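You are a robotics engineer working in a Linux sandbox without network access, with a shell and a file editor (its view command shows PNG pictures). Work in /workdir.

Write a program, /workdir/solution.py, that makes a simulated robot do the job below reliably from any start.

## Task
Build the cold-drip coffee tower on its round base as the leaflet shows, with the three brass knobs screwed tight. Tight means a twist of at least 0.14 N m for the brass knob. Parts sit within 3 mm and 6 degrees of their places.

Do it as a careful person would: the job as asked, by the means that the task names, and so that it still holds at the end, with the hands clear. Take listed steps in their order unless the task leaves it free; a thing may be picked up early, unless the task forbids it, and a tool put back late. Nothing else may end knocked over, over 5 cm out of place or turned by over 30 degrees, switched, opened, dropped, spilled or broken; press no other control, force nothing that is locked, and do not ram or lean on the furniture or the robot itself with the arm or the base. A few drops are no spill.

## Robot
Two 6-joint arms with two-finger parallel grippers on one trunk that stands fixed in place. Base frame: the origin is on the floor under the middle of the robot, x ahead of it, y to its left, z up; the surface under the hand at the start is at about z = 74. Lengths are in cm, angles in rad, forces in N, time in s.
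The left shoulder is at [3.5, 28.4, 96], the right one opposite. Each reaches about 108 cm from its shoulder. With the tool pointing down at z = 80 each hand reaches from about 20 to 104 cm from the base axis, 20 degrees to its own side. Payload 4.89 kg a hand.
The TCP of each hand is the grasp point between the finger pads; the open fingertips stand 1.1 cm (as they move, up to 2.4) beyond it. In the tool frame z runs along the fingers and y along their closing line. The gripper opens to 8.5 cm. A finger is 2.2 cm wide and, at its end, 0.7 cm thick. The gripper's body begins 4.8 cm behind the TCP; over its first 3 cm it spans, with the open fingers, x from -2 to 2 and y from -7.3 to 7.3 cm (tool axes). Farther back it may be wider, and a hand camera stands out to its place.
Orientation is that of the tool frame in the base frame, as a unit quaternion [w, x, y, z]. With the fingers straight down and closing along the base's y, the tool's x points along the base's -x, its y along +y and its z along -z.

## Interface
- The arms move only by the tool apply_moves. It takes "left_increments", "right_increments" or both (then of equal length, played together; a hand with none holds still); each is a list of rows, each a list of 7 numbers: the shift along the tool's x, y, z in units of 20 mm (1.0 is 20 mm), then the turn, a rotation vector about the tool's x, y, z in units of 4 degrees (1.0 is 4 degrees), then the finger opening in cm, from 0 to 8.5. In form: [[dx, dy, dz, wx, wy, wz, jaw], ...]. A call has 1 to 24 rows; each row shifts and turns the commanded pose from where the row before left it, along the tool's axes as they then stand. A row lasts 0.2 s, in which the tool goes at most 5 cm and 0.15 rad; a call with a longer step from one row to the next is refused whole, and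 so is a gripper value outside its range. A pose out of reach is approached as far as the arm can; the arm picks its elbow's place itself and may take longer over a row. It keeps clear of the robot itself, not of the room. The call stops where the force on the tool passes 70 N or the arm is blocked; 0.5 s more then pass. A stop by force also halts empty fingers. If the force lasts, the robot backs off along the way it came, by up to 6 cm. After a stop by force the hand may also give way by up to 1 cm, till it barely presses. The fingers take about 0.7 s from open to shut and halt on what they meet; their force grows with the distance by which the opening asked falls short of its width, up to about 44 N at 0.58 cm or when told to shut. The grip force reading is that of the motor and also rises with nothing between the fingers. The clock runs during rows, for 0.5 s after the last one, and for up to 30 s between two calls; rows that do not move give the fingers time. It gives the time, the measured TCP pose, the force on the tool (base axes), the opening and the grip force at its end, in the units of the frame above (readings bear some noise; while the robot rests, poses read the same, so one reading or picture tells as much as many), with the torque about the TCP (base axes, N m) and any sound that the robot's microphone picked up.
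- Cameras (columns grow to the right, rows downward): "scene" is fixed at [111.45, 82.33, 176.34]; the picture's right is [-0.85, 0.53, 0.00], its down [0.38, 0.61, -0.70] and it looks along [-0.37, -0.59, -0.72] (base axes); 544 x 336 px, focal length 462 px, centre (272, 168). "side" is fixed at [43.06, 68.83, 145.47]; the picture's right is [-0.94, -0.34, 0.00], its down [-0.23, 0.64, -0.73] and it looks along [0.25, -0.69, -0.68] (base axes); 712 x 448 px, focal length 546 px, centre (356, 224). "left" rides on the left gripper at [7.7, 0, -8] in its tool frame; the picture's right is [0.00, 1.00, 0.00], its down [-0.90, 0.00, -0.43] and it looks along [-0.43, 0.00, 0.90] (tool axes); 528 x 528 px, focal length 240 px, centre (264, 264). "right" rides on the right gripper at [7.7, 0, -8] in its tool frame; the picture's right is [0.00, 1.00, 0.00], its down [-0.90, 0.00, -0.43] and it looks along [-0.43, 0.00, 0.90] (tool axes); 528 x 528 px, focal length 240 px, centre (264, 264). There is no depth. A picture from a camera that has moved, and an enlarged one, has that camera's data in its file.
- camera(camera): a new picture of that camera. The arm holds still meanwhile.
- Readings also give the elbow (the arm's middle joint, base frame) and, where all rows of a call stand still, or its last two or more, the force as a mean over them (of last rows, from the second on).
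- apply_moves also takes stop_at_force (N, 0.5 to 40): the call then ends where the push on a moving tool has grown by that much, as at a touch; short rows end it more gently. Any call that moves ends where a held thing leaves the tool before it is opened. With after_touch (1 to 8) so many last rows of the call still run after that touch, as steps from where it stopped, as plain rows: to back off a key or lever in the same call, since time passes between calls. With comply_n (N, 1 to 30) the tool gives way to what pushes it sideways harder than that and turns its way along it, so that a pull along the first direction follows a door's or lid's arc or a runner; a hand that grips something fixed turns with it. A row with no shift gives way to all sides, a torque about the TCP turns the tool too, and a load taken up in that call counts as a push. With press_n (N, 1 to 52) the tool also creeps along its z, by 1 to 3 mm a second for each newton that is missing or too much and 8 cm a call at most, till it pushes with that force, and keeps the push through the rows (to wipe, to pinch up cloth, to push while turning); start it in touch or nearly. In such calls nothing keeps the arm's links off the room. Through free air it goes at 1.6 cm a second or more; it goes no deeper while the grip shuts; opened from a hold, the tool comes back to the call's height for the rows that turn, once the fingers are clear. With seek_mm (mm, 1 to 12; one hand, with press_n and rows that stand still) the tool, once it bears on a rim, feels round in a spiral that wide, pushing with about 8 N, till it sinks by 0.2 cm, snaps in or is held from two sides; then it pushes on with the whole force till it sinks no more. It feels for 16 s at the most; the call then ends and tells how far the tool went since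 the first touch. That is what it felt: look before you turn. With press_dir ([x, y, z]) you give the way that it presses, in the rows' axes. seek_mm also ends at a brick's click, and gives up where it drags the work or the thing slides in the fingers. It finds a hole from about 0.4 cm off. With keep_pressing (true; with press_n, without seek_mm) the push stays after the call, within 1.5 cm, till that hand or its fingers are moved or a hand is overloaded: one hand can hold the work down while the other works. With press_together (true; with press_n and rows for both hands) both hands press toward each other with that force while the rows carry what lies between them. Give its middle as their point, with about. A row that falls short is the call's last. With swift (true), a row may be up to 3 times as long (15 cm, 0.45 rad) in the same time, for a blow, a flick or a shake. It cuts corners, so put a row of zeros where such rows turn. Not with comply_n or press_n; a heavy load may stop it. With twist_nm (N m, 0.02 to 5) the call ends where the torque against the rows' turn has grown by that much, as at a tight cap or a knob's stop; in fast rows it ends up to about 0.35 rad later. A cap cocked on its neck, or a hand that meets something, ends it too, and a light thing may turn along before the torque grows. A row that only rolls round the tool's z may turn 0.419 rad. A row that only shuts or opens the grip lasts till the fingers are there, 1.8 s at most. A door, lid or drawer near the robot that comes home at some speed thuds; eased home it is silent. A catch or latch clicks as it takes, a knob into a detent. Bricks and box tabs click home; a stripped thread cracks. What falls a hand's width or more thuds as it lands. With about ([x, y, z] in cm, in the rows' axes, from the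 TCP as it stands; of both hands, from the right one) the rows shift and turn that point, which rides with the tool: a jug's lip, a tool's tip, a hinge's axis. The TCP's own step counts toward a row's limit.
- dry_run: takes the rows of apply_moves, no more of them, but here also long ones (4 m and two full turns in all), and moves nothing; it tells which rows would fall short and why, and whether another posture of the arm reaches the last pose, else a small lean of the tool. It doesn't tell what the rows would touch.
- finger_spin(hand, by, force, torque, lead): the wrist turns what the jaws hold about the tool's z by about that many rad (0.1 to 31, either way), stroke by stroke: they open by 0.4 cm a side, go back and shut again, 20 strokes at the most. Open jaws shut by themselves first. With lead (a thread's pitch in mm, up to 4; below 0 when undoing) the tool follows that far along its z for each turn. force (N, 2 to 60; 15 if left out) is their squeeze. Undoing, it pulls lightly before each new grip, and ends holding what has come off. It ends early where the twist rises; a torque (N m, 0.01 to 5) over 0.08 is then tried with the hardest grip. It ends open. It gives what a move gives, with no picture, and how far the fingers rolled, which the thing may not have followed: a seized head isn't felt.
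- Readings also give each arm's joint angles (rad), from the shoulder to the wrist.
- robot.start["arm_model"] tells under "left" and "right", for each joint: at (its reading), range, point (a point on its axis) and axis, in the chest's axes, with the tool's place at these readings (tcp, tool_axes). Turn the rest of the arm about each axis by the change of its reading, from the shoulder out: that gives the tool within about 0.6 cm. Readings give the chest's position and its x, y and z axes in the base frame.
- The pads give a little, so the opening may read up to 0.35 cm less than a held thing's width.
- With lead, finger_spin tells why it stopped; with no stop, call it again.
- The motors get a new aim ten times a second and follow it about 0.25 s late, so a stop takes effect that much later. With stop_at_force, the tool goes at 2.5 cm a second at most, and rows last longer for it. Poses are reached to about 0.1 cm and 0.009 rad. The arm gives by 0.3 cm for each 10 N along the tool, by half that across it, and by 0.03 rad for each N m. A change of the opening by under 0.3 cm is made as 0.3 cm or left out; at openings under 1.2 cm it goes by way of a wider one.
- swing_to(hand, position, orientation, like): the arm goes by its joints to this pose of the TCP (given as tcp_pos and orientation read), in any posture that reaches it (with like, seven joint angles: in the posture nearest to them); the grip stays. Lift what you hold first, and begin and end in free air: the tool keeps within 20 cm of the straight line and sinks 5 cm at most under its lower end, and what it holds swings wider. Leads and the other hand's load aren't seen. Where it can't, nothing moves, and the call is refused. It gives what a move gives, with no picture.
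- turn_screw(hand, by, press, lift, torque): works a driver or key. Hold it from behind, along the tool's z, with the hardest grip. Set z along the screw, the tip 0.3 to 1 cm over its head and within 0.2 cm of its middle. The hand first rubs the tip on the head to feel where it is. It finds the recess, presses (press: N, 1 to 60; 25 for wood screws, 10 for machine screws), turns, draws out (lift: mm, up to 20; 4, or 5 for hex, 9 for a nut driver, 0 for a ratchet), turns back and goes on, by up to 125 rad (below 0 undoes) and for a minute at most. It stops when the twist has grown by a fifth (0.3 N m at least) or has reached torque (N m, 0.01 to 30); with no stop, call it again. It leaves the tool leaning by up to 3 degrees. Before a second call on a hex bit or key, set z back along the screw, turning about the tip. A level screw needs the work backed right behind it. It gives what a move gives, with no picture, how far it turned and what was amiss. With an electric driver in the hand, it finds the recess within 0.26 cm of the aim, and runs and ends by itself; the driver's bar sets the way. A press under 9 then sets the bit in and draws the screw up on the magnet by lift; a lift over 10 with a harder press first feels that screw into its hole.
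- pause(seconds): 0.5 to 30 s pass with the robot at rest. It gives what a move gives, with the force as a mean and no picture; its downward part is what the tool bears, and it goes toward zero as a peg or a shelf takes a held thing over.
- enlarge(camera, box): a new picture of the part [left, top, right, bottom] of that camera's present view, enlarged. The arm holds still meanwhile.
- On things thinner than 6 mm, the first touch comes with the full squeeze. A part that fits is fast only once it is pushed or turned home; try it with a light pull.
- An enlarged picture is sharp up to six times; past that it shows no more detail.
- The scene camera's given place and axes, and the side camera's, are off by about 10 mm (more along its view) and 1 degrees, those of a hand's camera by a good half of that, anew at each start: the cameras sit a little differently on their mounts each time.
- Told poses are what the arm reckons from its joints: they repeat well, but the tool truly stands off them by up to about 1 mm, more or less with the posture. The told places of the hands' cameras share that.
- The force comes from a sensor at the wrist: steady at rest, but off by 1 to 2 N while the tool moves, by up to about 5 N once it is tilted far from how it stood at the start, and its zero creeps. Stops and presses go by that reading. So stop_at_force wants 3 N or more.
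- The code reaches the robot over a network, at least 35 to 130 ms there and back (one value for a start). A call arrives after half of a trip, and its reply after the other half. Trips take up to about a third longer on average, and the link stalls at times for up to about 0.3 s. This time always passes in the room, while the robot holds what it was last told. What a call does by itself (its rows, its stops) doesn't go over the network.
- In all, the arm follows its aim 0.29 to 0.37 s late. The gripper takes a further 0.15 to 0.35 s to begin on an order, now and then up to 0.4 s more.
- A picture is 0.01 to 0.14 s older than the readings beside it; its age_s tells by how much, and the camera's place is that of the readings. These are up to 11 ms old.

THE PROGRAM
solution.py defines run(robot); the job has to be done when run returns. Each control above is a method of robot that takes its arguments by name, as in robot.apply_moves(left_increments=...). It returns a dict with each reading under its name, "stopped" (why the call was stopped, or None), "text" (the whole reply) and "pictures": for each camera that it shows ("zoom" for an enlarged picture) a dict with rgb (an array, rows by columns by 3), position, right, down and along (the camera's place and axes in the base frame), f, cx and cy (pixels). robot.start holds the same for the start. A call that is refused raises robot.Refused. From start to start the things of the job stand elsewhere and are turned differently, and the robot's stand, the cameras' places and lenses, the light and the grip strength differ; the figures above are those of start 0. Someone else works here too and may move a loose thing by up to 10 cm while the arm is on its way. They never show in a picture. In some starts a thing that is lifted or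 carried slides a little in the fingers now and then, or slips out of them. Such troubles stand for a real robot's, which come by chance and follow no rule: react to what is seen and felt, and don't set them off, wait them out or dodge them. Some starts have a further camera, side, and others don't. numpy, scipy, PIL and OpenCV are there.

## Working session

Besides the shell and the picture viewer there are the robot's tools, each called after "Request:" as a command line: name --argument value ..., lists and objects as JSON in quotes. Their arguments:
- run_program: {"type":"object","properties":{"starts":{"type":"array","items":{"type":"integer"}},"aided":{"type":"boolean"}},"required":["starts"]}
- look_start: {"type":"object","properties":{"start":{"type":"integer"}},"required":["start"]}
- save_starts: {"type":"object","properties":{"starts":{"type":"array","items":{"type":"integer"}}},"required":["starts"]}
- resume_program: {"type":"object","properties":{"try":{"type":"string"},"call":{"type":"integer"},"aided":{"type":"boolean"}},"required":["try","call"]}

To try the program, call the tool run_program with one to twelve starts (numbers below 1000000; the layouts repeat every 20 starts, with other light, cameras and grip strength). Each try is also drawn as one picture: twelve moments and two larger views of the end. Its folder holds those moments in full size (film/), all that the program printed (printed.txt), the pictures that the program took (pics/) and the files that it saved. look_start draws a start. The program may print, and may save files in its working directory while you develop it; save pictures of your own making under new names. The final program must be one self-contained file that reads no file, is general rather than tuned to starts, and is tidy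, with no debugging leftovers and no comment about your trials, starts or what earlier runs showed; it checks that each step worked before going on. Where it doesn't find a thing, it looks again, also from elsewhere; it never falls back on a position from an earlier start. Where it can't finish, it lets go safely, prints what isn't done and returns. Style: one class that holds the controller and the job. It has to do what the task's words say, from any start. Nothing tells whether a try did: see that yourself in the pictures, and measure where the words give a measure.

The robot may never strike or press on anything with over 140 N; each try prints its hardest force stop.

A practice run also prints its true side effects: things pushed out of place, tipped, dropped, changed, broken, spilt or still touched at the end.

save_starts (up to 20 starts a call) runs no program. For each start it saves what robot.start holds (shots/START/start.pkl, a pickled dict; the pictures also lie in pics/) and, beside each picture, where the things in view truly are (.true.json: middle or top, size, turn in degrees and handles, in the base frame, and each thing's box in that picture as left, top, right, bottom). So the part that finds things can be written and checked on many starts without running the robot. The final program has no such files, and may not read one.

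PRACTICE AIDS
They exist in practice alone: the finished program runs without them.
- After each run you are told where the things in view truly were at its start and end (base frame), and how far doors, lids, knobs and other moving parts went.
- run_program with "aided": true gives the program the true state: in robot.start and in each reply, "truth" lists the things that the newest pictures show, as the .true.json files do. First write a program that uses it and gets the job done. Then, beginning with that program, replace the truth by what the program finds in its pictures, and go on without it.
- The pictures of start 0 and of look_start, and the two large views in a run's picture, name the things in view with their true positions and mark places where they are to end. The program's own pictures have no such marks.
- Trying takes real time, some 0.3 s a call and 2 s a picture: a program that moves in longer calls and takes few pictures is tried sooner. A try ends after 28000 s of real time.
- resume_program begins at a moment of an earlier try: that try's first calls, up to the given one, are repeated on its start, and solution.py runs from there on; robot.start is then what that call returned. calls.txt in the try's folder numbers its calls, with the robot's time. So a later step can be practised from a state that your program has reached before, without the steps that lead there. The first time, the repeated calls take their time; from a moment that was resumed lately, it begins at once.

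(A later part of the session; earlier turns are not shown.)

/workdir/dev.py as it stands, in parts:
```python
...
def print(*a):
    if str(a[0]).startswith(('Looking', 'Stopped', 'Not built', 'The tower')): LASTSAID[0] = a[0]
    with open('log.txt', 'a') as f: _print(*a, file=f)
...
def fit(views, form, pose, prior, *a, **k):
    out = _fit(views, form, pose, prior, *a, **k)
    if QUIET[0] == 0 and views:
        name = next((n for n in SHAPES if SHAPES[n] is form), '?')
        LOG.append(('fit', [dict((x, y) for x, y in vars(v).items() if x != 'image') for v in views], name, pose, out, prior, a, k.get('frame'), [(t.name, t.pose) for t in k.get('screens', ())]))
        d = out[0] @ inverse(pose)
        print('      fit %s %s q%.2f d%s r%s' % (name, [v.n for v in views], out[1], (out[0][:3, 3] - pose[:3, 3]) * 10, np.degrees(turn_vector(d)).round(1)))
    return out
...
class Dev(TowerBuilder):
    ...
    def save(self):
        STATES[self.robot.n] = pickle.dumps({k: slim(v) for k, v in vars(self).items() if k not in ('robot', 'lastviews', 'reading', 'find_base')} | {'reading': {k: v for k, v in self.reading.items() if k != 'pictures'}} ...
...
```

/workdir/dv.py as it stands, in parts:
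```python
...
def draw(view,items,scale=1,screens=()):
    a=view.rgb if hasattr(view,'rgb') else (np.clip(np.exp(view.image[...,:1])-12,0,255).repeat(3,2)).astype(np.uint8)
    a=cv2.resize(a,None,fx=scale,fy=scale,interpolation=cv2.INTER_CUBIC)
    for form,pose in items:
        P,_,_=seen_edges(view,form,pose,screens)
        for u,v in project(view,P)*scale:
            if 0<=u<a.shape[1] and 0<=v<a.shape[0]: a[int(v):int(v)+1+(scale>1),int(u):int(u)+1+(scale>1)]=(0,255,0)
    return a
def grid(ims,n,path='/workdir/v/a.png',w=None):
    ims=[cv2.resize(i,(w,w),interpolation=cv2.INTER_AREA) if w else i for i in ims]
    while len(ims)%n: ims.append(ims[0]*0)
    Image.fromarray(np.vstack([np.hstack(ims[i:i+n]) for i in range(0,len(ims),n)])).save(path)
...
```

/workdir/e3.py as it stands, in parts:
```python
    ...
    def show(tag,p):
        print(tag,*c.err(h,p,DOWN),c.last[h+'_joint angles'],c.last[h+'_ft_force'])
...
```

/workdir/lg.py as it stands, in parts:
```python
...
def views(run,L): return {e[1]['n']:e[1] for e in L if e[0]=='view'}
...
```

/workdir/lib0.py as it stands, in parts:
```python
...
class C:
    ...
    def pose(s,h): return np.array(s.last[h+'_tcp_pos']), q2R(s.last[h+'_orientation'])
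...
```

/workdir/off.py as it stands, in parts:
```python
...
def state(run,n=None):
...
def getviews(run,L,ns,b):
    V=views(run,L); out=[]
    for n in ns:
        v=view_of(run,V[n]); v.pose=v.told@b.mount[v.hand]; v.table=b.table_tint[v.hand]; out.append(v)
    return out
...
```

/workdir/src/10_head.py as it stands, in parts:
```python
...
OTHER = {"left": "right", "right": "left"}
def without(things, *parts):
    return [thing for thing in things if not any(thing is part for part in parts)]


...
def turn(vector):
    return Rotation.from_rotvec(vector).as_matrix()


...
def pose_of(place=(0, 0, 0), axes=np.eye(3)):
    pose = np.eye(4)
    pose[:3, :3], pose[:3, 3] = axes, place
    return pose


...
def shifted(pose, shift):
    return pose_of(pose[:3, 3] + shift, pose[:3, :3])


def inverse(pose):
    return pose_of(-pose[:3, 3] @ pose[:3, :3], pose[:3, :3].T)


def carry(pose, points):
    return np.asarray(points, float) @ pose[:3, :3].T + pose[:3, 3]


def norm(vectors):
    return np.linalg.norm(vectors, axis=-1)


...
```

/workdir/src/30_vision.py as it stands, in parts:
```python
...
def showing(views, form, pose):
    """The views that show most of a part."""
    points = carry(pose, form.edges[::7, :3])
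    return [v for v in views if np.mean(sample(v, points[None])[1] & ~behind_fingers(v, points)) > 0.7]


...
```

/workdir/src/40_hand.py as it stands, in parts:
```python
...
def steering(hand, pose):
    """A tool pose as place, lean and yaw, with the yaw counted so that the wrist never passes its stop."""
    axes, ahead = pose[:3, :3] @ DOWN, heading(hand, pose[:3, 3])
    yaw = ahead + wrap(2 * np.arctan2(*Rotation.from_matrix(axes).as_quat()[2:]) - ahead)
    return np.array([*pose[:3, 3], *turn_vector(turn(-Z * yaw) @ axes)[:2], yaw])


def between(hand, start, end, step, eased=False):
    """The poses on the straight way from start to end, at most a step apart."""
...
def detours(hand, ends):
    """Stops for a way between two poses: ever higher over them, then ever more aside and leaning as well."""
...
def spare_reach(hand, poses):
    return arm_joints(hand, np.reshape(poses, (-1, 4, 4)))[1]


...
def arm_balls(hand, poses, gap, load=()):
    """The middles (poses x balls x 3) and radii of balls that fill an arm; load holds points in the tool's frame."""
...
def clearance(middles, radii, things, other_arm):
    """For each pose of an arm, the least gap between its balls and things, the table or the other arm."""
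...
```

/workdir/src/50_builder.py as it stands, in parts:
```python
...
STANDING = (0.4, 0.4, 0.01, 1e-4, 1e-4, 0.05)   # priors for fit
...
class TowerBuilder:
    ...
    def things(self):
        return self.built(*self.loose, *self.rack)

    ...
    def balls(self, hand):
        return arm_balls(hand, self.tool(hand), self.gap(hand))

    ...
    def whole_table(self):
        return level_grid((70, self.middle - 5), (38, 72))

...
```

```bash
cd /workdir && cat > rec.sh <<'E'
#!/bin/bash
# recoveries in a run: from each trouble to the next CHECK
awk '/^FORCED|^Looking/{on=1} on&&/FORCED|NEAR|RELOC|DRAG|NO WAY|^Looking|^Stopped|REJECTED|CHECK|^==|CAUGHT|SLID/{print} /tower moved/&&!/0\. 0\. 0\./{print} /CHECK/&&!/REJ/{on=0}' /workdir/runs/$1/log.txt | sed 's/ cpu[ 0-9]*/ /; s/  */ /g; s/-0\. /0 /g; s/\. / /g; s/\.\]/]/g; s/\[ /[/g' | cut -c1-150 | head -${2:-40}
E
chmod +x rec.sh; ./rec.sh 023_start303 18; echo; ./rec.sh 023_start304; cat > s5.py <<'E'
from off import *
run='023_start301'; b,L=state(run,241); V=views(run,L)
f=b.tower[3]
for n in sorted(V):
    if 200<n<345:
        v=getviews(run,L,[n],b)[0]
        if showing([v],f.form,f.pose):
            p,q=fit([v],f.form,f.pose,STANDING,screens=without(b.things(),f)); print(n,(p-f.pose)[:2,3],'%.2f'%q,end=' | ')
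E
python3 s5.py
```

```text
Looking again: the coaster is not where it was.
 NEAR [94.5 14.4 74 ] [61, 63, 65] coaster mid[94.1 14.4 74.6] axis[0 0 1] q0.82 
== coaster #66 t149 left grade 14.9 pick [93.9 14.4 76.5] lean [0 -8] yaw -6 goal [72.3 -2.3 76 ] axis [0 0 1] lean [0 -8] yaw -25
 CHECK coaster q0.95 mm[-0.7 0.12 0.57] lean 0.0 
FORCED DROP funnel row 11 of 19 [72 -15 93]
Looking again: the funnel slipped out of the fingers.
 NEAR [76 -12.8 74 ] [147, 149, 151] funnel mid[75 -12.3 76.2] axis[0.15 -0.58 0.8 ] q0.70 
 RELOCATE at 151 funnel mid[75 -12.3 76.2] axis[0.15 -0.58 0.8 ] q0.70
== funnel #152 t278 right grade 16.7 pick [75.3 -13.5 77.9] lean [28 24] yaw -27 goal [74.5 -38.3 74 ] axis [0 0 1] lean [0 0] yaw -0
 NEAR [74.5 -38.3 74 ] [173, 175, 177] funnel mid[74.5 -38.4 74.9] axis[0 0 1] q0.75 
== funnel #178 t332 right grade 16.5 pick [74.5 -38.4 76.9] lean [0 -0] yaw -0 goal [72.2 -2.2 83.6] axis [0 0 1] lean [0 0] yaw 16
 CHECK funnel q0.85 mm[-0.23 -0.02 0.35] lean 0.0 
FORCED DROP middle shelf row 7 of 19 [80 34 96]
Looking again: the middle shelf slipped out of the fingers.
 NEAR [75.5 20.2 74 ] [318, 320, 322] middle shelf mid[74.4 21.4 76 ] axis[-0.17 -0.03 0.99] q0.79 
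== middle shelf #325 t564 left grade 17.3 pick [75.7 26.1 77.9] lean [5 -9] yaw -17 goal [72.2 -2.1 88.8] axis [0 0 1] lean [0 0] yaw -25
 CHECK middle shelf q0.96 mm[-0.67 -1.13 1.36] lean 0.0 
Looking again: the short post would not enter its seat.

FORCED DROP long post row 3 of 11 [60 35 95]
Looking again: the long post slipped out of the fingers.
 NEAR [64.5 28.9 74 ] [192, 194, 196] long post mid[64.3 24.8 77.5] axis[-0.34 0.94 0.02] q0.64 
== long post #197 t366 left grade 5.5 pick [63.8 26 79 ] lean [2 -36] yaw -71 goal [67.5 21.6 75.3] axis [0 0 1] lean [0 52] yaw 44
 CHECK long post q0.96 mm[0.62 -0.64 0.51] lean 0.0 
FORCED DROP basket row 12 of 21 [63 -4 106]
Looking again: the basket slipped out of the fingers.
 NEAR [61.2 -3.9 74 ] [331, 333, 335] basket mid[61.3 -3.9 76.3] axis[-0.55 -0.83 0.12] q0.77 
 RELOCATE at 335 basket mid[61.3 -3.9 76.3] axis[-0.55 -0.83 0.12] q0.77
== basket #336 t624 right grade 9.0 pick [59.3 -7 77.2] lean [-1 -51] yaw 57 goal [69.8 -9.9 74 ] axis [0 0 1] lean [0 32] yaw 20
 NEAR [69.8 -9.9 74 ] [357, 359, 361] basket mid[69.7 -9.9 77.4] axis[0 0 1] q0.70 
== basket #362 t688 right grade 14.5 pick [69.7 -10 81 ] lean [0 -8] yaw 40 goal [71.9 17 89.9] axis [0 0 1] lean [0 -8] yaw 34
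Looking again: the basket is not where it was.
 NEAR [74.2 -2.4 74 ] [387, 389, 391] basket mid[74.3 -2.1 77.3] axis[0 0 1] q0.72 
== basket #392 t756 right grade 14.7 pick [74.2 -2.1 81 ] lean [0 -8] yaw 20 goal [71.9 17 89.9] axis [0 0 1] lean [0 -8] yaw 34
 CHECK basket q0.86 mm[-0.32 -0.94 -0.31] lean 0.0 
FORCED DROP top shelf row 12 of 24 [83 -13 109]
Looking again: the top shelf slipped out of the fingers.
 NEAR [83 -3.6 74 ] [564, 566, 568] top shelf mid[84.6 -4.7 76.3] axis[0 0 1] q0.90 
== top shelf #572 t1061 right grade 16.1 pick [85.5 -9.7 77.7] lean [0 -0] yaw 11 goal [71.9 17.1 99.9] axis [0 0 1] lean [0 0] yaw -26
 CHECK top shelf q0.96 mm[0.21 -0.26 0.01] lean 0.0 
FORCED DROP flask row 13 of 26 [67 -18 117]
Looking again: the flask slipped out of the fingers.
 NEAR [78.2 -23.1 74 ] [756, 758, 760] flask mid[76.3 -21.1 76.9] axis[0.7 -0.71 0 ] q0.52 
 RELOCATE at 760 flask mid[76.3 -21.1 76.9] axis[0.7 -0.71 0 ] q0.52
== flask #761 t1569 right grade 7.8 pick [78.8 -23.7 78.2] lean [0 23] yaw -46 goal [75.7 -43.5 76.9] axis [0.3 1 0 ] lean [0 22] yaw 74
 NEAR [77 -38.6 74 ] [784, 786, 788] flask mid[77 -38.5 76.9] axis[0.26 0.97 0 ] q0.48 
 RELOCATE at 788 flask mid[77 -38.5 76.9] axis[0.26 0.97 0 ] q0.48
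== flask #789 t1636 right grade 10.5 pick [78.2 -34.1 77.2] lean [0 58] yaw 75 goal [70 -14.4 74 ] axis [0 0 1] lean [0 -32] yaw 20
 NEAR [70 -14.4 74 ] [810, 812, 814] flask mid[70 -14.4 79 ] axis[0 0 1] q0.58 
== flask #815 t1699 right grade 14.1 pick [69.8 -14.4 83.5] lean [0 -16] yaw 20 goal [71.8 17.1 99.2] axis [0 0 1] lean [0 -16] yaw 34
 CHECK flask q0.65 mm[-0.39 0.33 0 ] lean 0.0 
201 [-0.03 -0.14] 0.61 | 215 [-0.04  0.08] 0.75 | 218 [-0.03 -0.13] 0.60 | 219 [-0.06  0.08] 0.77 | 220 [-0.03 -0.13] 0.60 | 221 [-0.07  0.09] 0.78 | 224 [ 0.01 -0.07] 0.77 | 226 [-0.02 -0.06] 0.74 | 232 [-0.03 -0.1 ] 0.76 | 234 [-0.08 -0.09] 0.79 | 256 [-0.05  0.02] 0.60 | 259 [-0.05  0.03] 0.63 | 266 [0.02 0.01] 0.74 | 277 [-0.03 -0.56] 0.97 | 278 [ 0.12 -0.31] 0.47 | 280 [-0.04 -0.55] 0.91 | 281 [ 0.12 -0.31] 0.51 | 287 [-0.05 -0.56] 0.97 | 288 [ 0.12 -0.31] 0.51 | 298 [ 0.02 -0.58] 0.77 | 299 [ 0.13 -0.31] 0.51 | 301 [ 0.03 -0.58] 0.75 | 302 [ 0.13 -0.32] 0.49 | 310 [ 0.03 -0.57] 0.74 | 311 [ 0.14 -0.32] 0.51 | 314 [-0.04 -0.59] 0.90 | 324 [0.02 0.08] 0.08 | 325 [ 0.07 -0.56] 0.62 | 327 [-0.09  0.03] 0.10 | 328 [ 0.11 -0.35] 0.47 | 337 [-0.04  0.04] 0.08 | 338 [0.15 0.09] 0.32 | 
```

View /workdir/runs/023_start304/film.png

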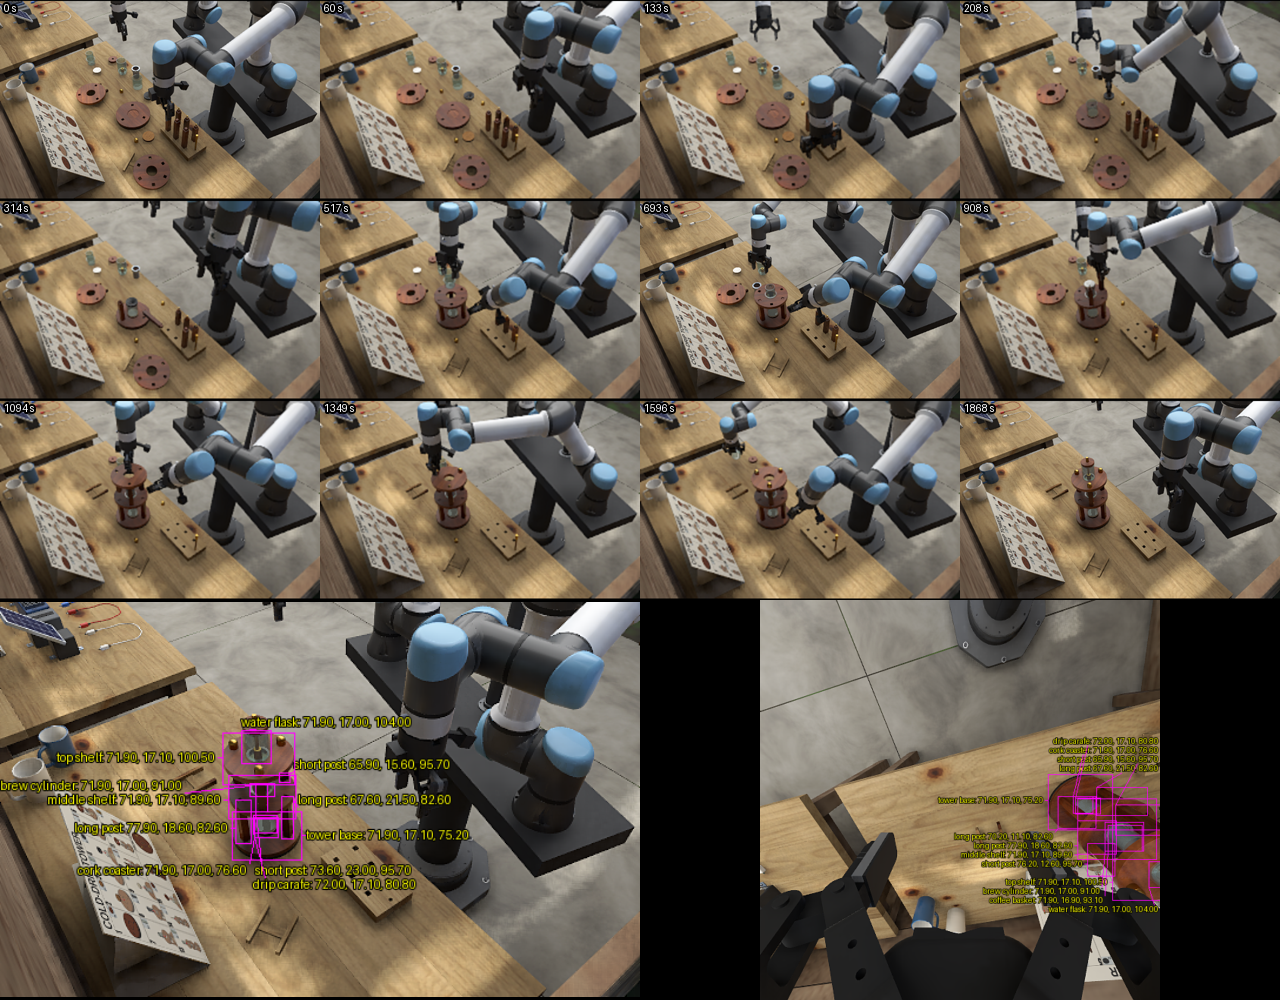

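```bash
cd /workdir && cat >> off.py <<'E'
def tool_of(r,h):
    w,*v=r[h+'_orientation']; return pose_of(r[h+'_tcp_pos'],Rotation.from_quat([*v,w]).as_matrix())
def paths_of(L,lo,hi):
    last=None
    for e in L:
        if e[0]=='call' and 'left_orientation' in e[4]:
            if last and lo<=e[1]<=hi and e[2]=='apply_moves':
                h='left' if 'left_increments' in e[3] else 'right'; P=[tool_of(last,h)]
                for r in e[3][h+'_increments']: P.append(P[-1]@pose_of(2*np.array(r[:3]),turn(np.radians(4*np.array(r[3:6])))))
                yield e[1],h,np.array(P),e[4]
            last=e[4]
E
cat > s5.py <<'E'
from off import *
run='023_start301'; b,L=state(run,241)
for n,h,P,r in paths_of(L,250,278):
    g=clearance(*arm_balls(h,P,min(8.5,r[h+'_finger_gap'])),[b.tower[2],b.tower[3]],(np.zeros((1,1,3)),np.array([2.])))
    print(n,h,len(P),P[-1][:3,3].round(1),np.degrees(steering(h,P[-1])[3:]).round(),'min %.1f at %d'%(g.min(),g.argmin()),r[h+'_finger_gap'],r[h+'_ft_force'])
    if n in (267,275,276): print(P[:,:3,3].round(0).tolist())
E
python3 s5.py; python3 lg.py 023_start301 256 259 265 266 277 278
```

```text
250 right 3 [58.8 15.9 79. ] [ 12.  54. -67.] min 0.2 at 1 3.15 [0.0, -0.1, 3.0]
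251 right 2 [58.8 15.9 79. ] [ 12.  54. -67.] min 0.2 at 0 2.01 [0.5, 0.2, 4.9]
252 right 4 [58.8 15.9 83. ] [ 12.  54. -67.] min 0.2 at 0 2.01 [-0.9, -0.1, 2.1]
253 right 25 [60.6  7.5 86. ] [  6. -15. -13.] min 1.6 at 8 2.01 [-0.7, 0.2, -0.1]
254 right 19 [63.   3.6 83.6] [ -0. -53.  17.] min 0.9 at 17 2.01 [-1.9, 2.7, 0.6]
257 right 3 [63.3  3.6 82.1] [  0. -53.  17.] min 0.6 at 1 2.01 [-2.3, 2.0, 0.5]
260 right 3 [63.2  3.6 81.7] [ -0. -53.  17.] min 0.7 at 1 2.01 [-1.9, 2.2, 0.9]
261 right 18 [63.2  3.6 80.8] [ -0. -53.  17.] min 0.7 at 16 2.01 [-1.7, 2.2, 0.5]
262 right 9 [63.2  3.6 80. ] [ -0. -53.  17.] min 0.7 at 7 2.01 [-1.5, 2.4, 1.8]
263 right 2 [63.2  3.6 80.4] [ -0. -53.  17.] min 0.4 at 0 3.0 [-1.8, 2.1, 0.8]
264 right 4 [63.2  3.7 86.4] [ -0. -53.  17.] min 0.4 at 0 3.0 [-2.5, 2.3, 0.9]
267 right 19 [ 60.3 -23.8  98.9] [ -0. -24.  74.] min -0.6 at 0 8.51 [-0.5, -0.7, 1.9]
[[63.0, 4.0, 86.0], [63.0, 3.0, 86.0], [63.0, 3.0, 87.0], [63.0, 1.0, 87.0], [63.0, -0.0, 88.0], [63.0, -2.0, 89.0], [62.0, -4.0, 90.0], [62.0, -6.0, 91.0], [62.0, -9.0, 92.0], [62.0, -11.0, 93.0], [61.0, -14.0, 94.0], [61.0, -16.0, 95.0], [61.0, -18.0, 96.0], [61.0, -20.0, 97.0], [61.0, -22.0, 98.0], [60.0, -23.0, 98.0], [60.0, -23.0, 99.0], [60.0, -24.0, 99.0], [60.0, -24.0, 99.0]]
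268 left 19 [61.1 20.2 94.8] [ -0.   0. -12.] min 22.0 at 17 4.26 [-0.1, -0.2, 0.8]
270 left 3 [61.  20.2 94.8] [  0.   0. -12.] min 22.0 at 1 4.26 [0.0, -0.1, 0.0]
271 left 14 [61.  20.2 88.9] [  0.   0. -12.] min 16.1 at 12 4.26 [0.3, -0.1, 0.4]
273 left 3 [61.1 20.2 89. ] [  0.   0. -12.] min 16.1 at 0 4.26 [0.4, -0.5, 0.3]
274 left 2 [61.  20.2 89. ] [  0.   0. -12.] min 15.9 at 0 2.01 [-0.1, 0.1, 1.0]
275 left 4 [61.  20.2 93. ] [ -0.   0. -12.] min 15.9 at 0 2.01 [0.3, -0.1, -0.6]
[[61.0, 20.0, 89.0], [61.0, 20.0, 91.0], [61.0, 20.0, 93.0], [61.0, 20.0, 93.0]]
276 left 25 [61.9 -6.4 91.4] [  0.   0. -44.] min 3.4 at 23 2.01 [-0.1, 0.2, 0.2]
[[61.0, 20.0, 93.0], [61.0, 20.0, 94.0], [61.0, 20.0, 97.0], [60.0, 21.0, 101.0], [60.0, 21.0, 105.0], [59.0, 21.0, 108.0], [59.0, 21.0, 109.0], [59.0, 20.0, 109.0], [59.0, 18.0, 109.0], [59.0, 15.0, 109.0], [59.0, 11.0, 109.0], [59.0, 7.0, 109.0], [59.0, 3.0, 109.0], [59.0, -1.0, 109.0], [59.0, -4.0, 109.0], [59.0, -6.0, 109.0], [59.0, -7.0, 109.0], [60.0, -7.0, 108.0], [60.0, -7.0, 106.0], [60.0, -7.0, 102.0], [61.0, -7.0, 98.0], [61.0, -6.0, 95.0], [62.0, -6.0, 92.0], [62.0, -6.0, 91.0], [62.0, -6.0, 91.0]]
```

View /workdir/v/a.png

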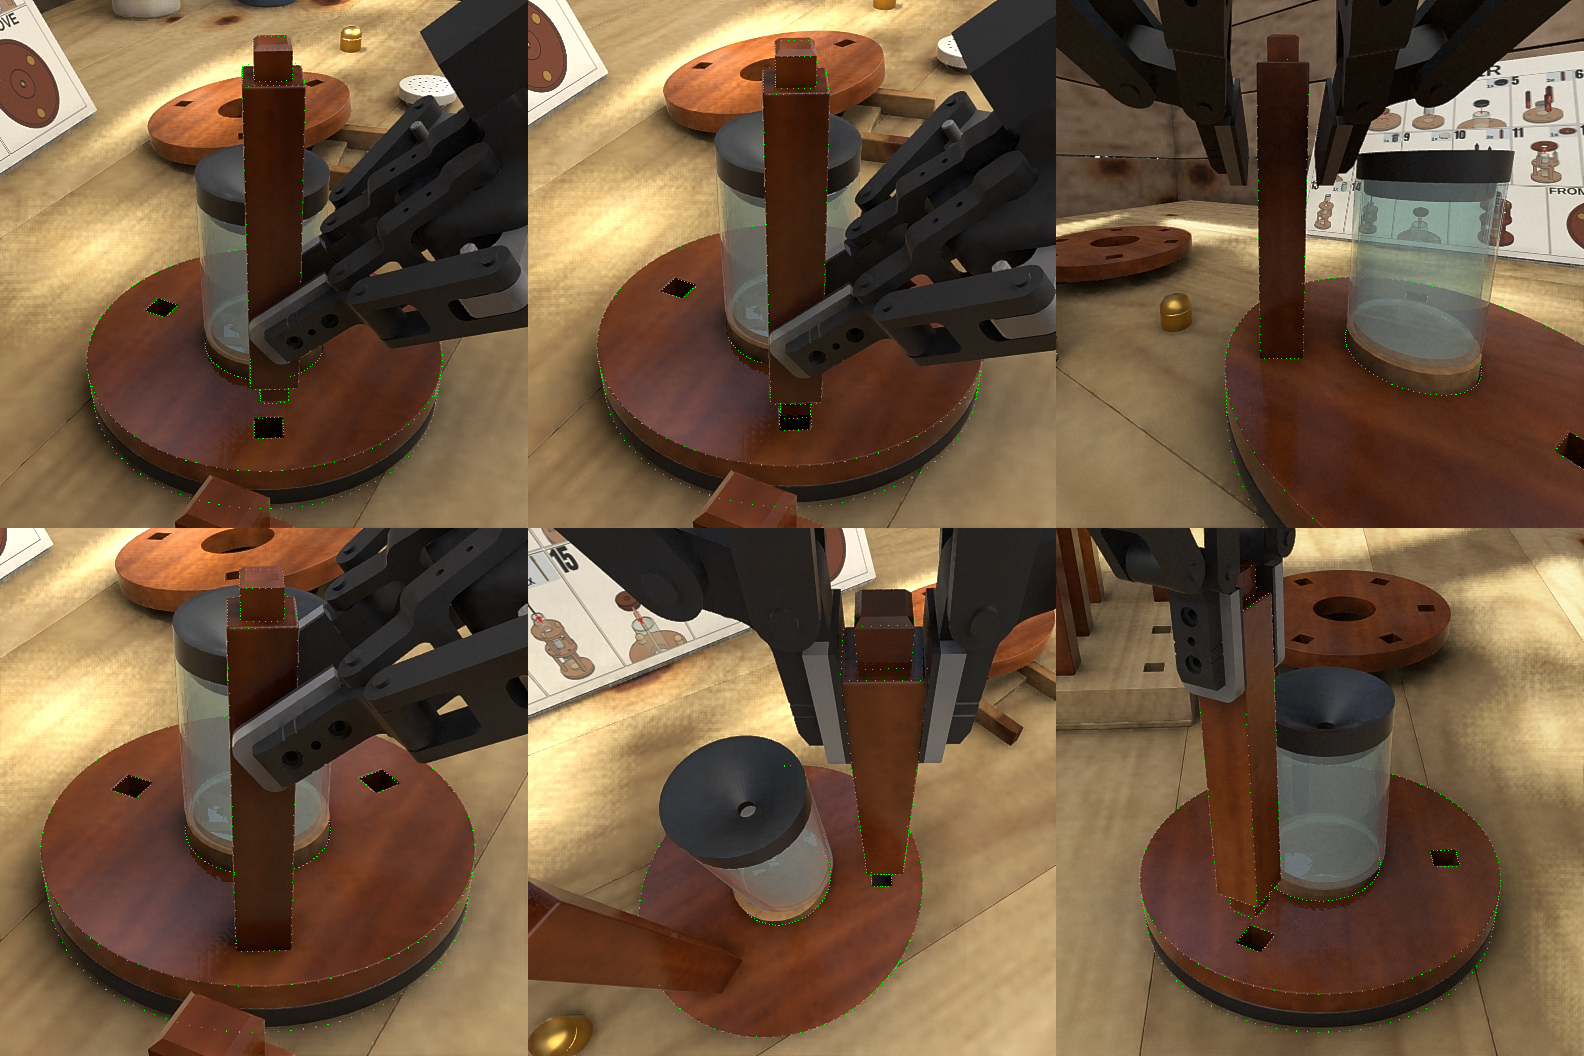

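```bash
cd /workdir && cat > s5.py <<'E'
from off import *
import re,collections
run='023_start302'; b,L=state(run)
print([P[:,1,3].max().round() for n,h,P,r in paths_of(L,62,98) if h=='left'])
D=collections.defaultdict(list)
for f in glob.glob('runs/0[12][5-93]*/log.txt'):
    for l in open(f,errors='ignore'):
        m=re.match(r'\s+(CHECK|inspect) (.*) q(\S+) mm\[(.*)\] lean (\S+)',l)
        if m: e=np.array(m[4].split(),float); D[m[2]].append((norm(e[:2]),e[2],float(m[3])))
for k,v in D.items(): v=np.array(v); print(k,len(v),'lat',np.sort(v[:,0])[-3:].round(1),'z',v[:,1].min(),np.median(v[:,1]).round(1),v[:,1].max(),'q',v[:,2].min())
V=getviews(run,L,[94,96,98],b); grid([v.rgb[::-1,::-1] for v in V]+[cv2.resize(np.array(Image.open('shots/302/pics/000_left.png').convert('RGB')),(528,528))[::-1,::-1]],4,w=400)
E
python3 s5.py
```

```text
[np.float64(32.0), np.float64(16.0), np.float64(16.0), np.float64(16.0), np.float64(16.0), np.float64(16.0), np.float64(68.0), np.float64(64.0), np.float64(64.0), np.float64(64.0), np.float64(37.0), np.float64(50.0), np.float64(50.0), np.float64(50.0), np.float64(34.0), np.float64(71.0), np.float64(71.0), np.float64(59.0)]
coaster 32 lat [0.8 0.9 0.9] z 0.3 0.5 0.78 q 0.72
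carafe 30 lat [0.8 0.9 0.9] z 0.44 0.7 0.87 q 0.66
funnel 29 lat [0.5 0.6 0.6] z -1.37 0.0 0.52 q 0.7
long post 72 lat [1.  1.  1.8] z 0.05 0.6 1.07 q 0.8
middle shelf 22 lat [0.8 1.  1.3] z 0.14 0.4 1.36 q 0.88
brew cylinder 48 lat [1.1 1.1 1.1] z 0.38 0.6 1.1 q 0.69
basket 45 lat [1.2 1.2 1.2] z -0.31 -0.1 0.38 q 0.73
shower disk 44 lat [0.8 0.8 0.9] z 0.57 0.7 1.06 q 0.87
short post 47 lat [0.9 0.9 0.9] z -0.9 0.2 0.66 q 0.76
top shelf 12 lat [0.5 0.5 0.5] z -1.03 0.3 1.35 q 0.87
knob 28 lat [0.6 0.7 1.9] z -0.41 0.3 0.81 q 0.68
flask 8 lat [1.  1.1 1.2] z -1.49 -0.2 -0.0 q 0.6
valve stem 8 lat [0.3 0.4 3.3] z -1.64 -0.8 0.33 q 0.44
flask lid 5 lat [0.5 0.8 0.9] z -0.44 -0.3 0.11 q 0.77
```

View /workdir/v/a.png

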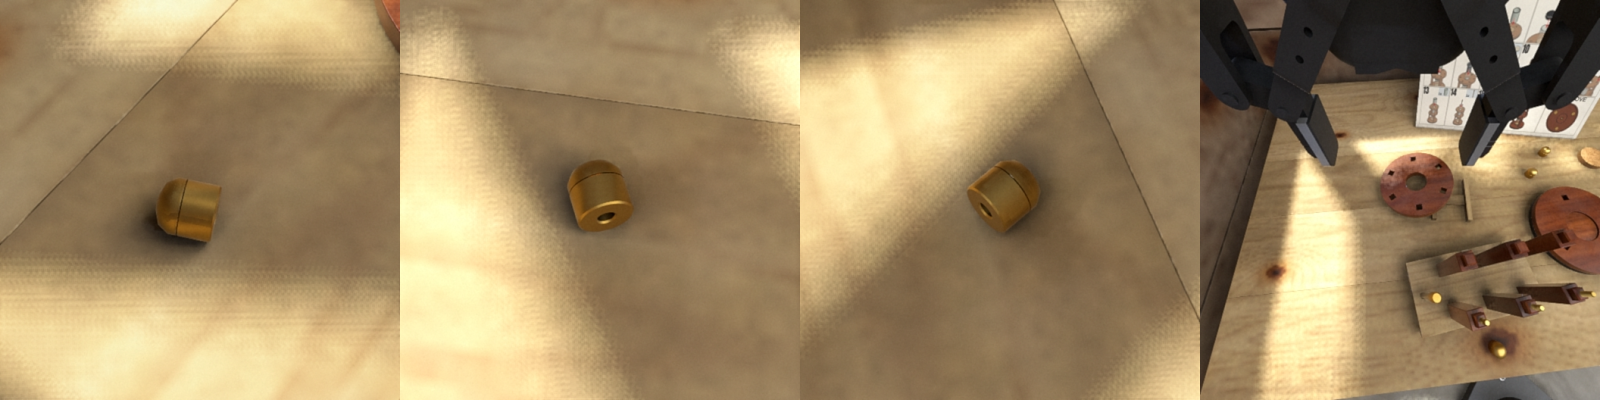

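```bash
cd /workdir && cat > s5.py <<'E'
from off import *
ims=[]
for s in range(301,307):
    b,L=state('023_start%d'%s); G=b.whole_table(); c=(255*(1-b.clutter)).astype(np.uint8)
    a=np.dstack([c]*3); a[norm((G-b.tower[0].pose[:3,3])[...,:2])<8.8]=(255,0,0)
    a[:,abs(abs(G[0,:,1]-b.middle)-50)<.2]=(0,0,255); a[abs(G[:,0,0]-b.tower[0].pose[0,3]-25)<.2]=(0,200,0)
    ims.append(a[::-1,::-1][:304,:576])
top=np.vstack([np.hstack(ims[:3]),np.hstack(ims[3:])])
show('023_start302',[94,96,98],w=576)
Image.fromarray(np.vstack([top,np.array(Image.open('v/a.png'))[150:450]])).save('v/a.png')
E
python3 s5.py
```

```text
(no output)
```

View /workdir/v/a.png

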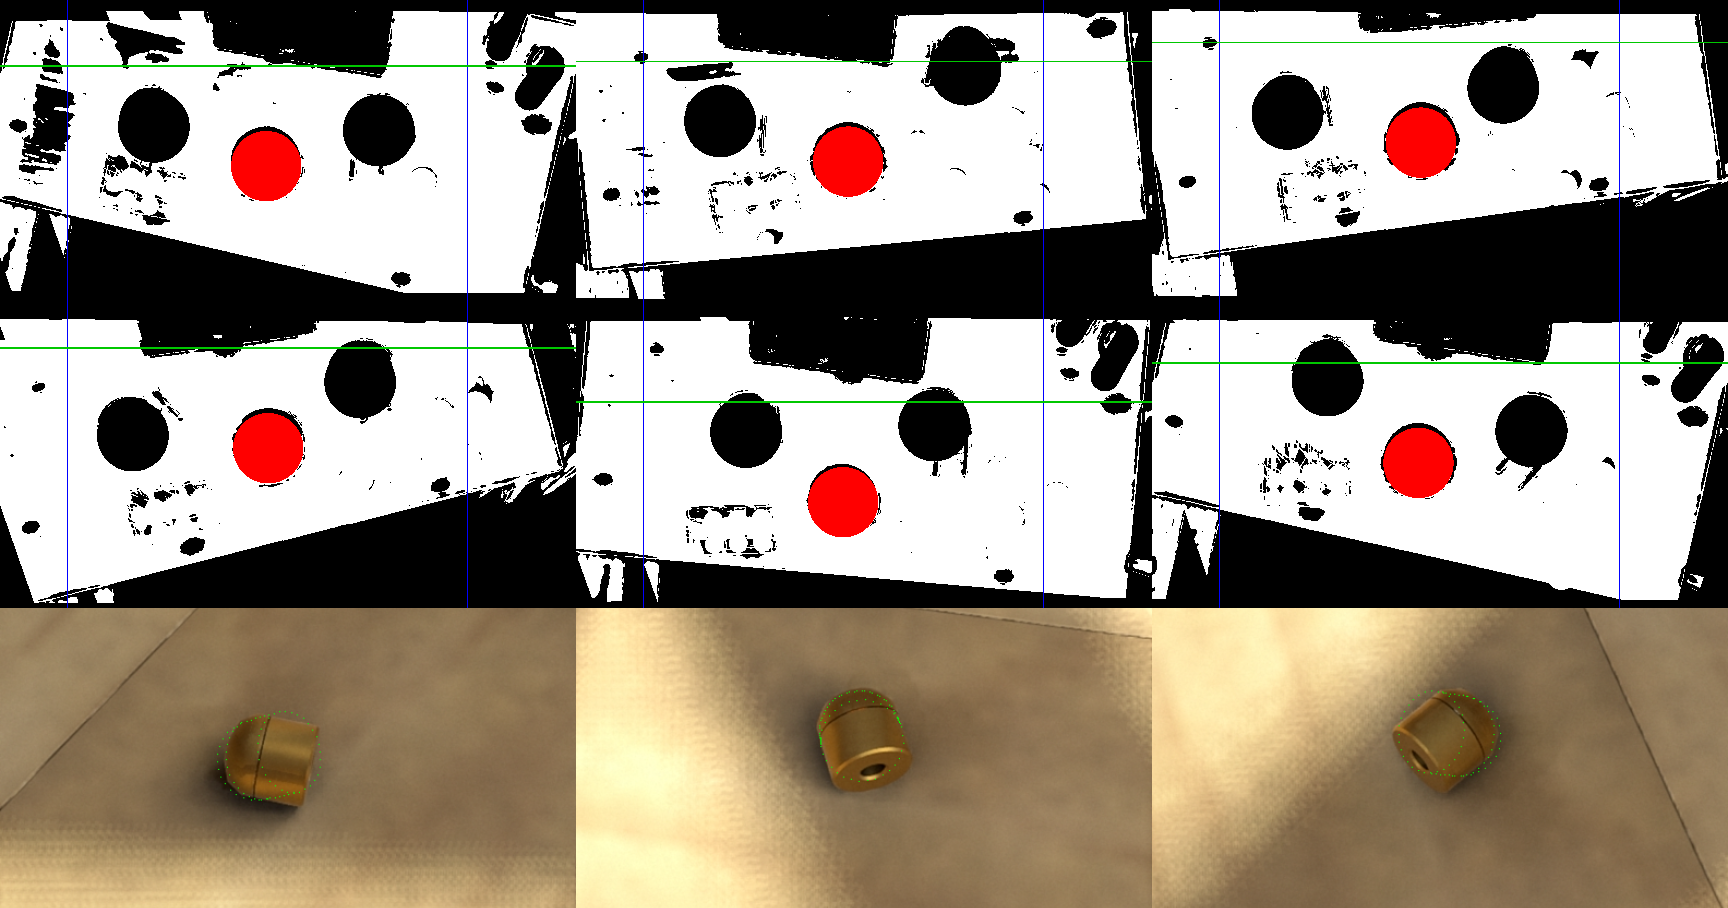

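```bash
cd /workdir && grep -a -m1 -A12 "^Looking again: the short post would not enter" runs/023_start301/log.txt | cut -c1-200; echo; grep -a -m1 -A7 "^Looking again: the short post would not enter" runs/023_start305/log.txt | cut -c1-200; echo; tail -8 runs/023_start302/log.txt | cut -c1-200; grep -a "^Looking\|^Stopped" runs/023_start302/log.txt | tail -8; grep -a -A14 -m1 "FORCED DROP short" runs/023_start302/log.txt | grep -a -v "joint\|inspect" | cut -c1-200;  grep -a "NEAR\|== short" runs/023_start302/log.txt | tail -8 | cut -c1-170
```

```text
Looking again: the short post would not enter its seat.
STOCK at 830 Looking again: the short post would not enter its seat.
   #839 apply_ {'stop_at_force': 4.0} z87.31 F[-0.3, 0.0, 1.5] gap2.01 stopped in row 13  
   #844 apply_ {'stop_at_force': 4.0} z87.35 F[-0.3, -0.4, 0.9] gap2.01 stopped in row 13  
   #846 apply_ {'stop_at_force': 4.0} z87.29 F[-0.8, -0.2, 0.7] gap2.01 stopped in row 13  
   #851 apply_ {'stop_at_force': 4.0} z86.35 F[-0.2, 0.0, 1.6] gap2.01 stopped in row 17  
      release over seat -13.27
      fit short post [854] q0.93 d[-0.36  0.56  0.  ] r[ 0.   0.  -0.2]
tower moved [0. 0. 0.]
      joint middle shelf [860, 861] q0.95 d[ 0.59 -0.76  0.33] r[ 0.  -0.  -0.2] 
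      joint brew cylinder [860, 861] q0.80 d[ 0.72 -0.23  0.22] r[ 0.1 -0.2 -0. ] 0.95
   inspect brew cylinder q0.80 mm[-0.41 -0.15  0.49] lean 0.0 
      joint brew cylinder [862, 863] q0.80 d[-0.14  0.14 -0.29] r[ 0. -0.  0.] 

Looking again: the short post would not enter its seat.
STOCK at 585 Looking again: the short post would not enter its seat.
   #590 apply_ {'stop_at_force': 4.0} z86.33 F[0.2, 0.4, 0.9] gap2.00 stopped in row 17  
      release over seat -13.31
      fit short post [593] q0.94 d[-0.34 -0.2   0.  ] r[ 0.  -0.  -0.1]
tower moved [0. 0. 0.]
      joint middle shelf [598, 599] q0.93 d[-0.75 -0.79 -1.32] r[-0.  -0.  -0.1] 
      joint brew cylinder [598, 599] q0.80 d[-0.03 -0.53 -0.88] r[ 0.2 -0.4 -0. ] 0.93

      over seat 0.88 CAUGHT short post
   #1674 apply_ {'stop_at_force': 5.0} z100.04 F[-0.1, -3.4, 1.5] gap2.00 stopped in row 10  
      over seat 1.16 CAUGHT short post
Looking again: the short post would not enter its seat.
Stopped: the short post could not be built in.
Stopped: there is no clear way for the left hand.
Not built in: short post, short post, short post, top shelf, knob, knob, knob, flask, valve stem, flask lid.
calls 1677 real 6534 s cpu 738
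Looking again: the short post would not enter its seat.
Looking again: the short post would not go home.
Looking again: there is no clear way for the left hand.
Looking again: there is no clear way for the left hand.
Looking again: there is no clear way for the left hand.
Looking again: the short post would not enter its seat.
Stopped: the short post could not be built in.
Stopped: there is no clear way for the left hand.
FORCED DROP short post row 11 of 28 [ 58.  24. 111.]
   #508 apply_ {} z111.22 F[0.1, -0.1, -0.6] gap0.00  heard: thud
Looking again: the short post slipped out of the fingers.
STOCK at 509 Looking again: the short post slipped out of the fingers.
tower moved [0. 0. 0.]
  SEARCH [525, 527, 529, 531, 533, 535] ['short post']
  NEAR [55.2 14.7 74. ] [702, 704, 706] short post mid[55.2 14.8 75. ] axis[-0.27 -0.96 -0.  ] q0.69 cpu 34
== short post #717 t1618 cpu530 left grade 6.9 pick [54.2 11.2 76.4] lean [ 0. 53.] yaw -106 goal [73.6 11.6 89.2] axis [-0. -0.  1.] lean [  0. -38.] yaw 9
  NEAR [55.2 14.8 74. ] [1036, 1038, 1040] short post mid[55.2 14.8 75. ] axis[-0.26 -0.97 -0.  ] q0.71 cpu 33
== short post #1052 t2215 cpu590 left grade 6.9 pick [54.2 11.2 76.4] lean [ 0. 53.] yaw -105 goal [73.6 11.6 89.2] axis [-0. -0.  1.] lean [  0. -38.] yaw 9
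  NEAR [55.2 14.8 74. ] [1390, 1392, 1394] short post mid[55.2 14.8 75. ] axis[-0.25 -0.97 -0.  ] q0.69 cpu 34
== short post #1406 t2833 cpu652 left grade 6.8 pick [54.3 11.2 76.4] lean [ 0. 53.] yaw -104 goal [73.6 11.6 89.2] axis [-0. -0.  1.] lean [  0. -38.] yaw 9
  NEAR [55.3 14.8 74. ] [1487, 1489, 1491] short post mid[55.3 14.7 75. ] axis[-0.24 -0.97 -0.  ] q0.71 cpu 41
== short post #1503 t3042 cpu717 left grade 6.8 pick [54.4 11.2 76.4] lean [ 0. 53.] yaw -104 goal [73.6 11.6 89.2] axis [-0. -0.  1.] lean [  0. -38.] yaw 9
```

```bash
cd /workdir && grep -a "NEAR\|SEARCH\|STOCK" runs/023_start302/log.txt | awk '/at 509/{on=1} on' | sed 's/short post//; s/  */ /g' | cut -c1-100 | head -34 | tail -32 | awk 'NR<9||NR>22||/SEARCH/'; grep -a "STOCK" runs/023_start302/log.txt | tail -5; cat > s5.py <<'E'
from off import *
run='023_start302'; b,L=state(run,535)
V=getviews(run,L,range(525,536,2),b)
grid([draw(v,[(t.form,t.pose) for t in b.things() if 'post' in t.name])[::-1,::-1] for v in V],3)
E
python3 s5.py
```

```text
STOCK at 509 Looking again: the slipped out of the fingers.
 SEARCH [525, 527, 529, 531, 533, 535] ['']
 NEAR [55.2 15.9 74. ] [538, 540, 542] mid[55.2 14.6 75. ] axis[-0.28 -0.96 0. ] q0.74 cpu 33
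STOCK at 612 Looking again: the would not go home.
 NEAR [55.2 14.7 74. ] [626, 628, 630] mid[55.1 14.7 75. ] axis[-0.27 -0.96 -0. ] q0.71 cpu 31
STOCK at 686 Looking again: the would not go home.
 NEAR [55.2 14.7 74. ] [702, 704, 706] mid[55.2 14.8 75. ] axis[-0.27 -0.96 -0. ] q0.69 cpu 34
STOCK at 1023 Looking again: the would not enter its seat.
STOCK at 1374 Looking again: the short post would not enter its seat.
STOCK at 1465 Looking again: the short post would not go home.
STOCK at 1467 Looking again: there is no clear way for the left hand.
STOCK at 1469 Looking again: there is no clear way for the left hand.
STOCK at 1471 Looking again: there is no clear way for the left hand.
```

View /workdir/v/a.png

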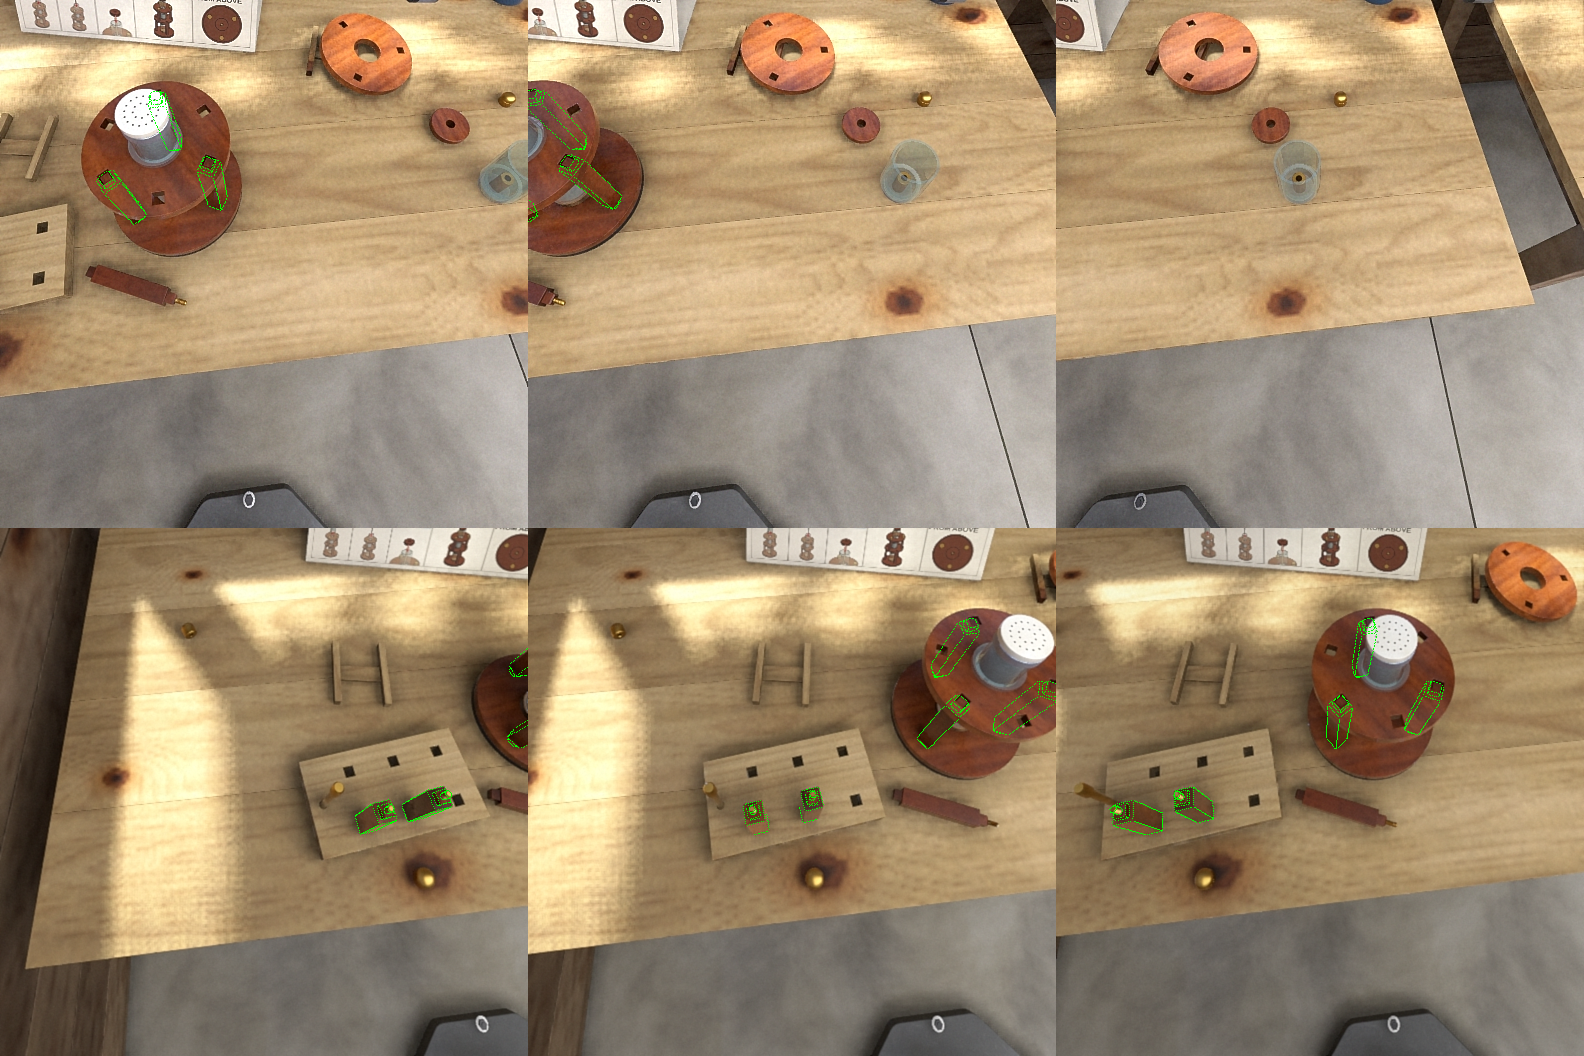

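```bash
cd /workdir && cat > s5.py <<'E'
from off import *
run='023_start302'; b,L=state(run,1467); hand='left'; part=b.held[hand]
goal=shifted(part.origin@inverse(part.in_tool),3.5*Z); ends=(b.aim[hand],goal); load=carry(part.in_tool, part.form.edges[::9, :3])
print([steering(hand,e) for e in ends]); out=[]
for vias in detours(hand, ends):
    stops = [ends[0], *vias, goal]
    poses = np.array([p for a, c in zip(stops, stops[1:]) for p in between(hand, a, c, 2.0)])
    gaps = clearance(*arm_balls(hand, poses, 2, load), b.things(), b.balls(OTHER[hand]))
    wanted = np.min([gaps[i] - 0.1 + 0.25 * norm(poses[:, :3, 3] - poses[i, :3, 3]) for i in (0, -1)], 0)
    out.append(((gaps - np.minimum(wanted, 2.5)).min(),gaps,spare_reach(hand,poses).min()))
o=max(out,key=lambda o:o[0]); print(o[0],o[1].round(1),o[2])
E
python3 s5.py
```

```text
[array([ 72.34,  11.46, 100.32,  -0.  ,  -0.66,   0.16]), array([54.58, 12.29, 79.86,  0.01,  0.89, -1.81])]
-1.5946483753570648 [ 0.8  2.1  1.7  1.4  1.8  2.4  3.4  5.1  6.8  8.5 10.3 10.3 10.   9.8  9.6  9.4  9.3  9.2 21.8 21.6 21.6 21.7 21.9 21.8 21.7 21.7 21.5 21.3 21.1 20.3 19.6 19.1 18.7
 18.4 18.2 17.9 17.9 18.  17.  16.5 16.5 15.1 13.8 12.5 11.4 10.3  9.4  8.7  8.1  7.8  7.4  6.3  5.1  4.   3.   2.1  1.3  0.9  0.9  1.2  1.2] 18.802480527970502
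```

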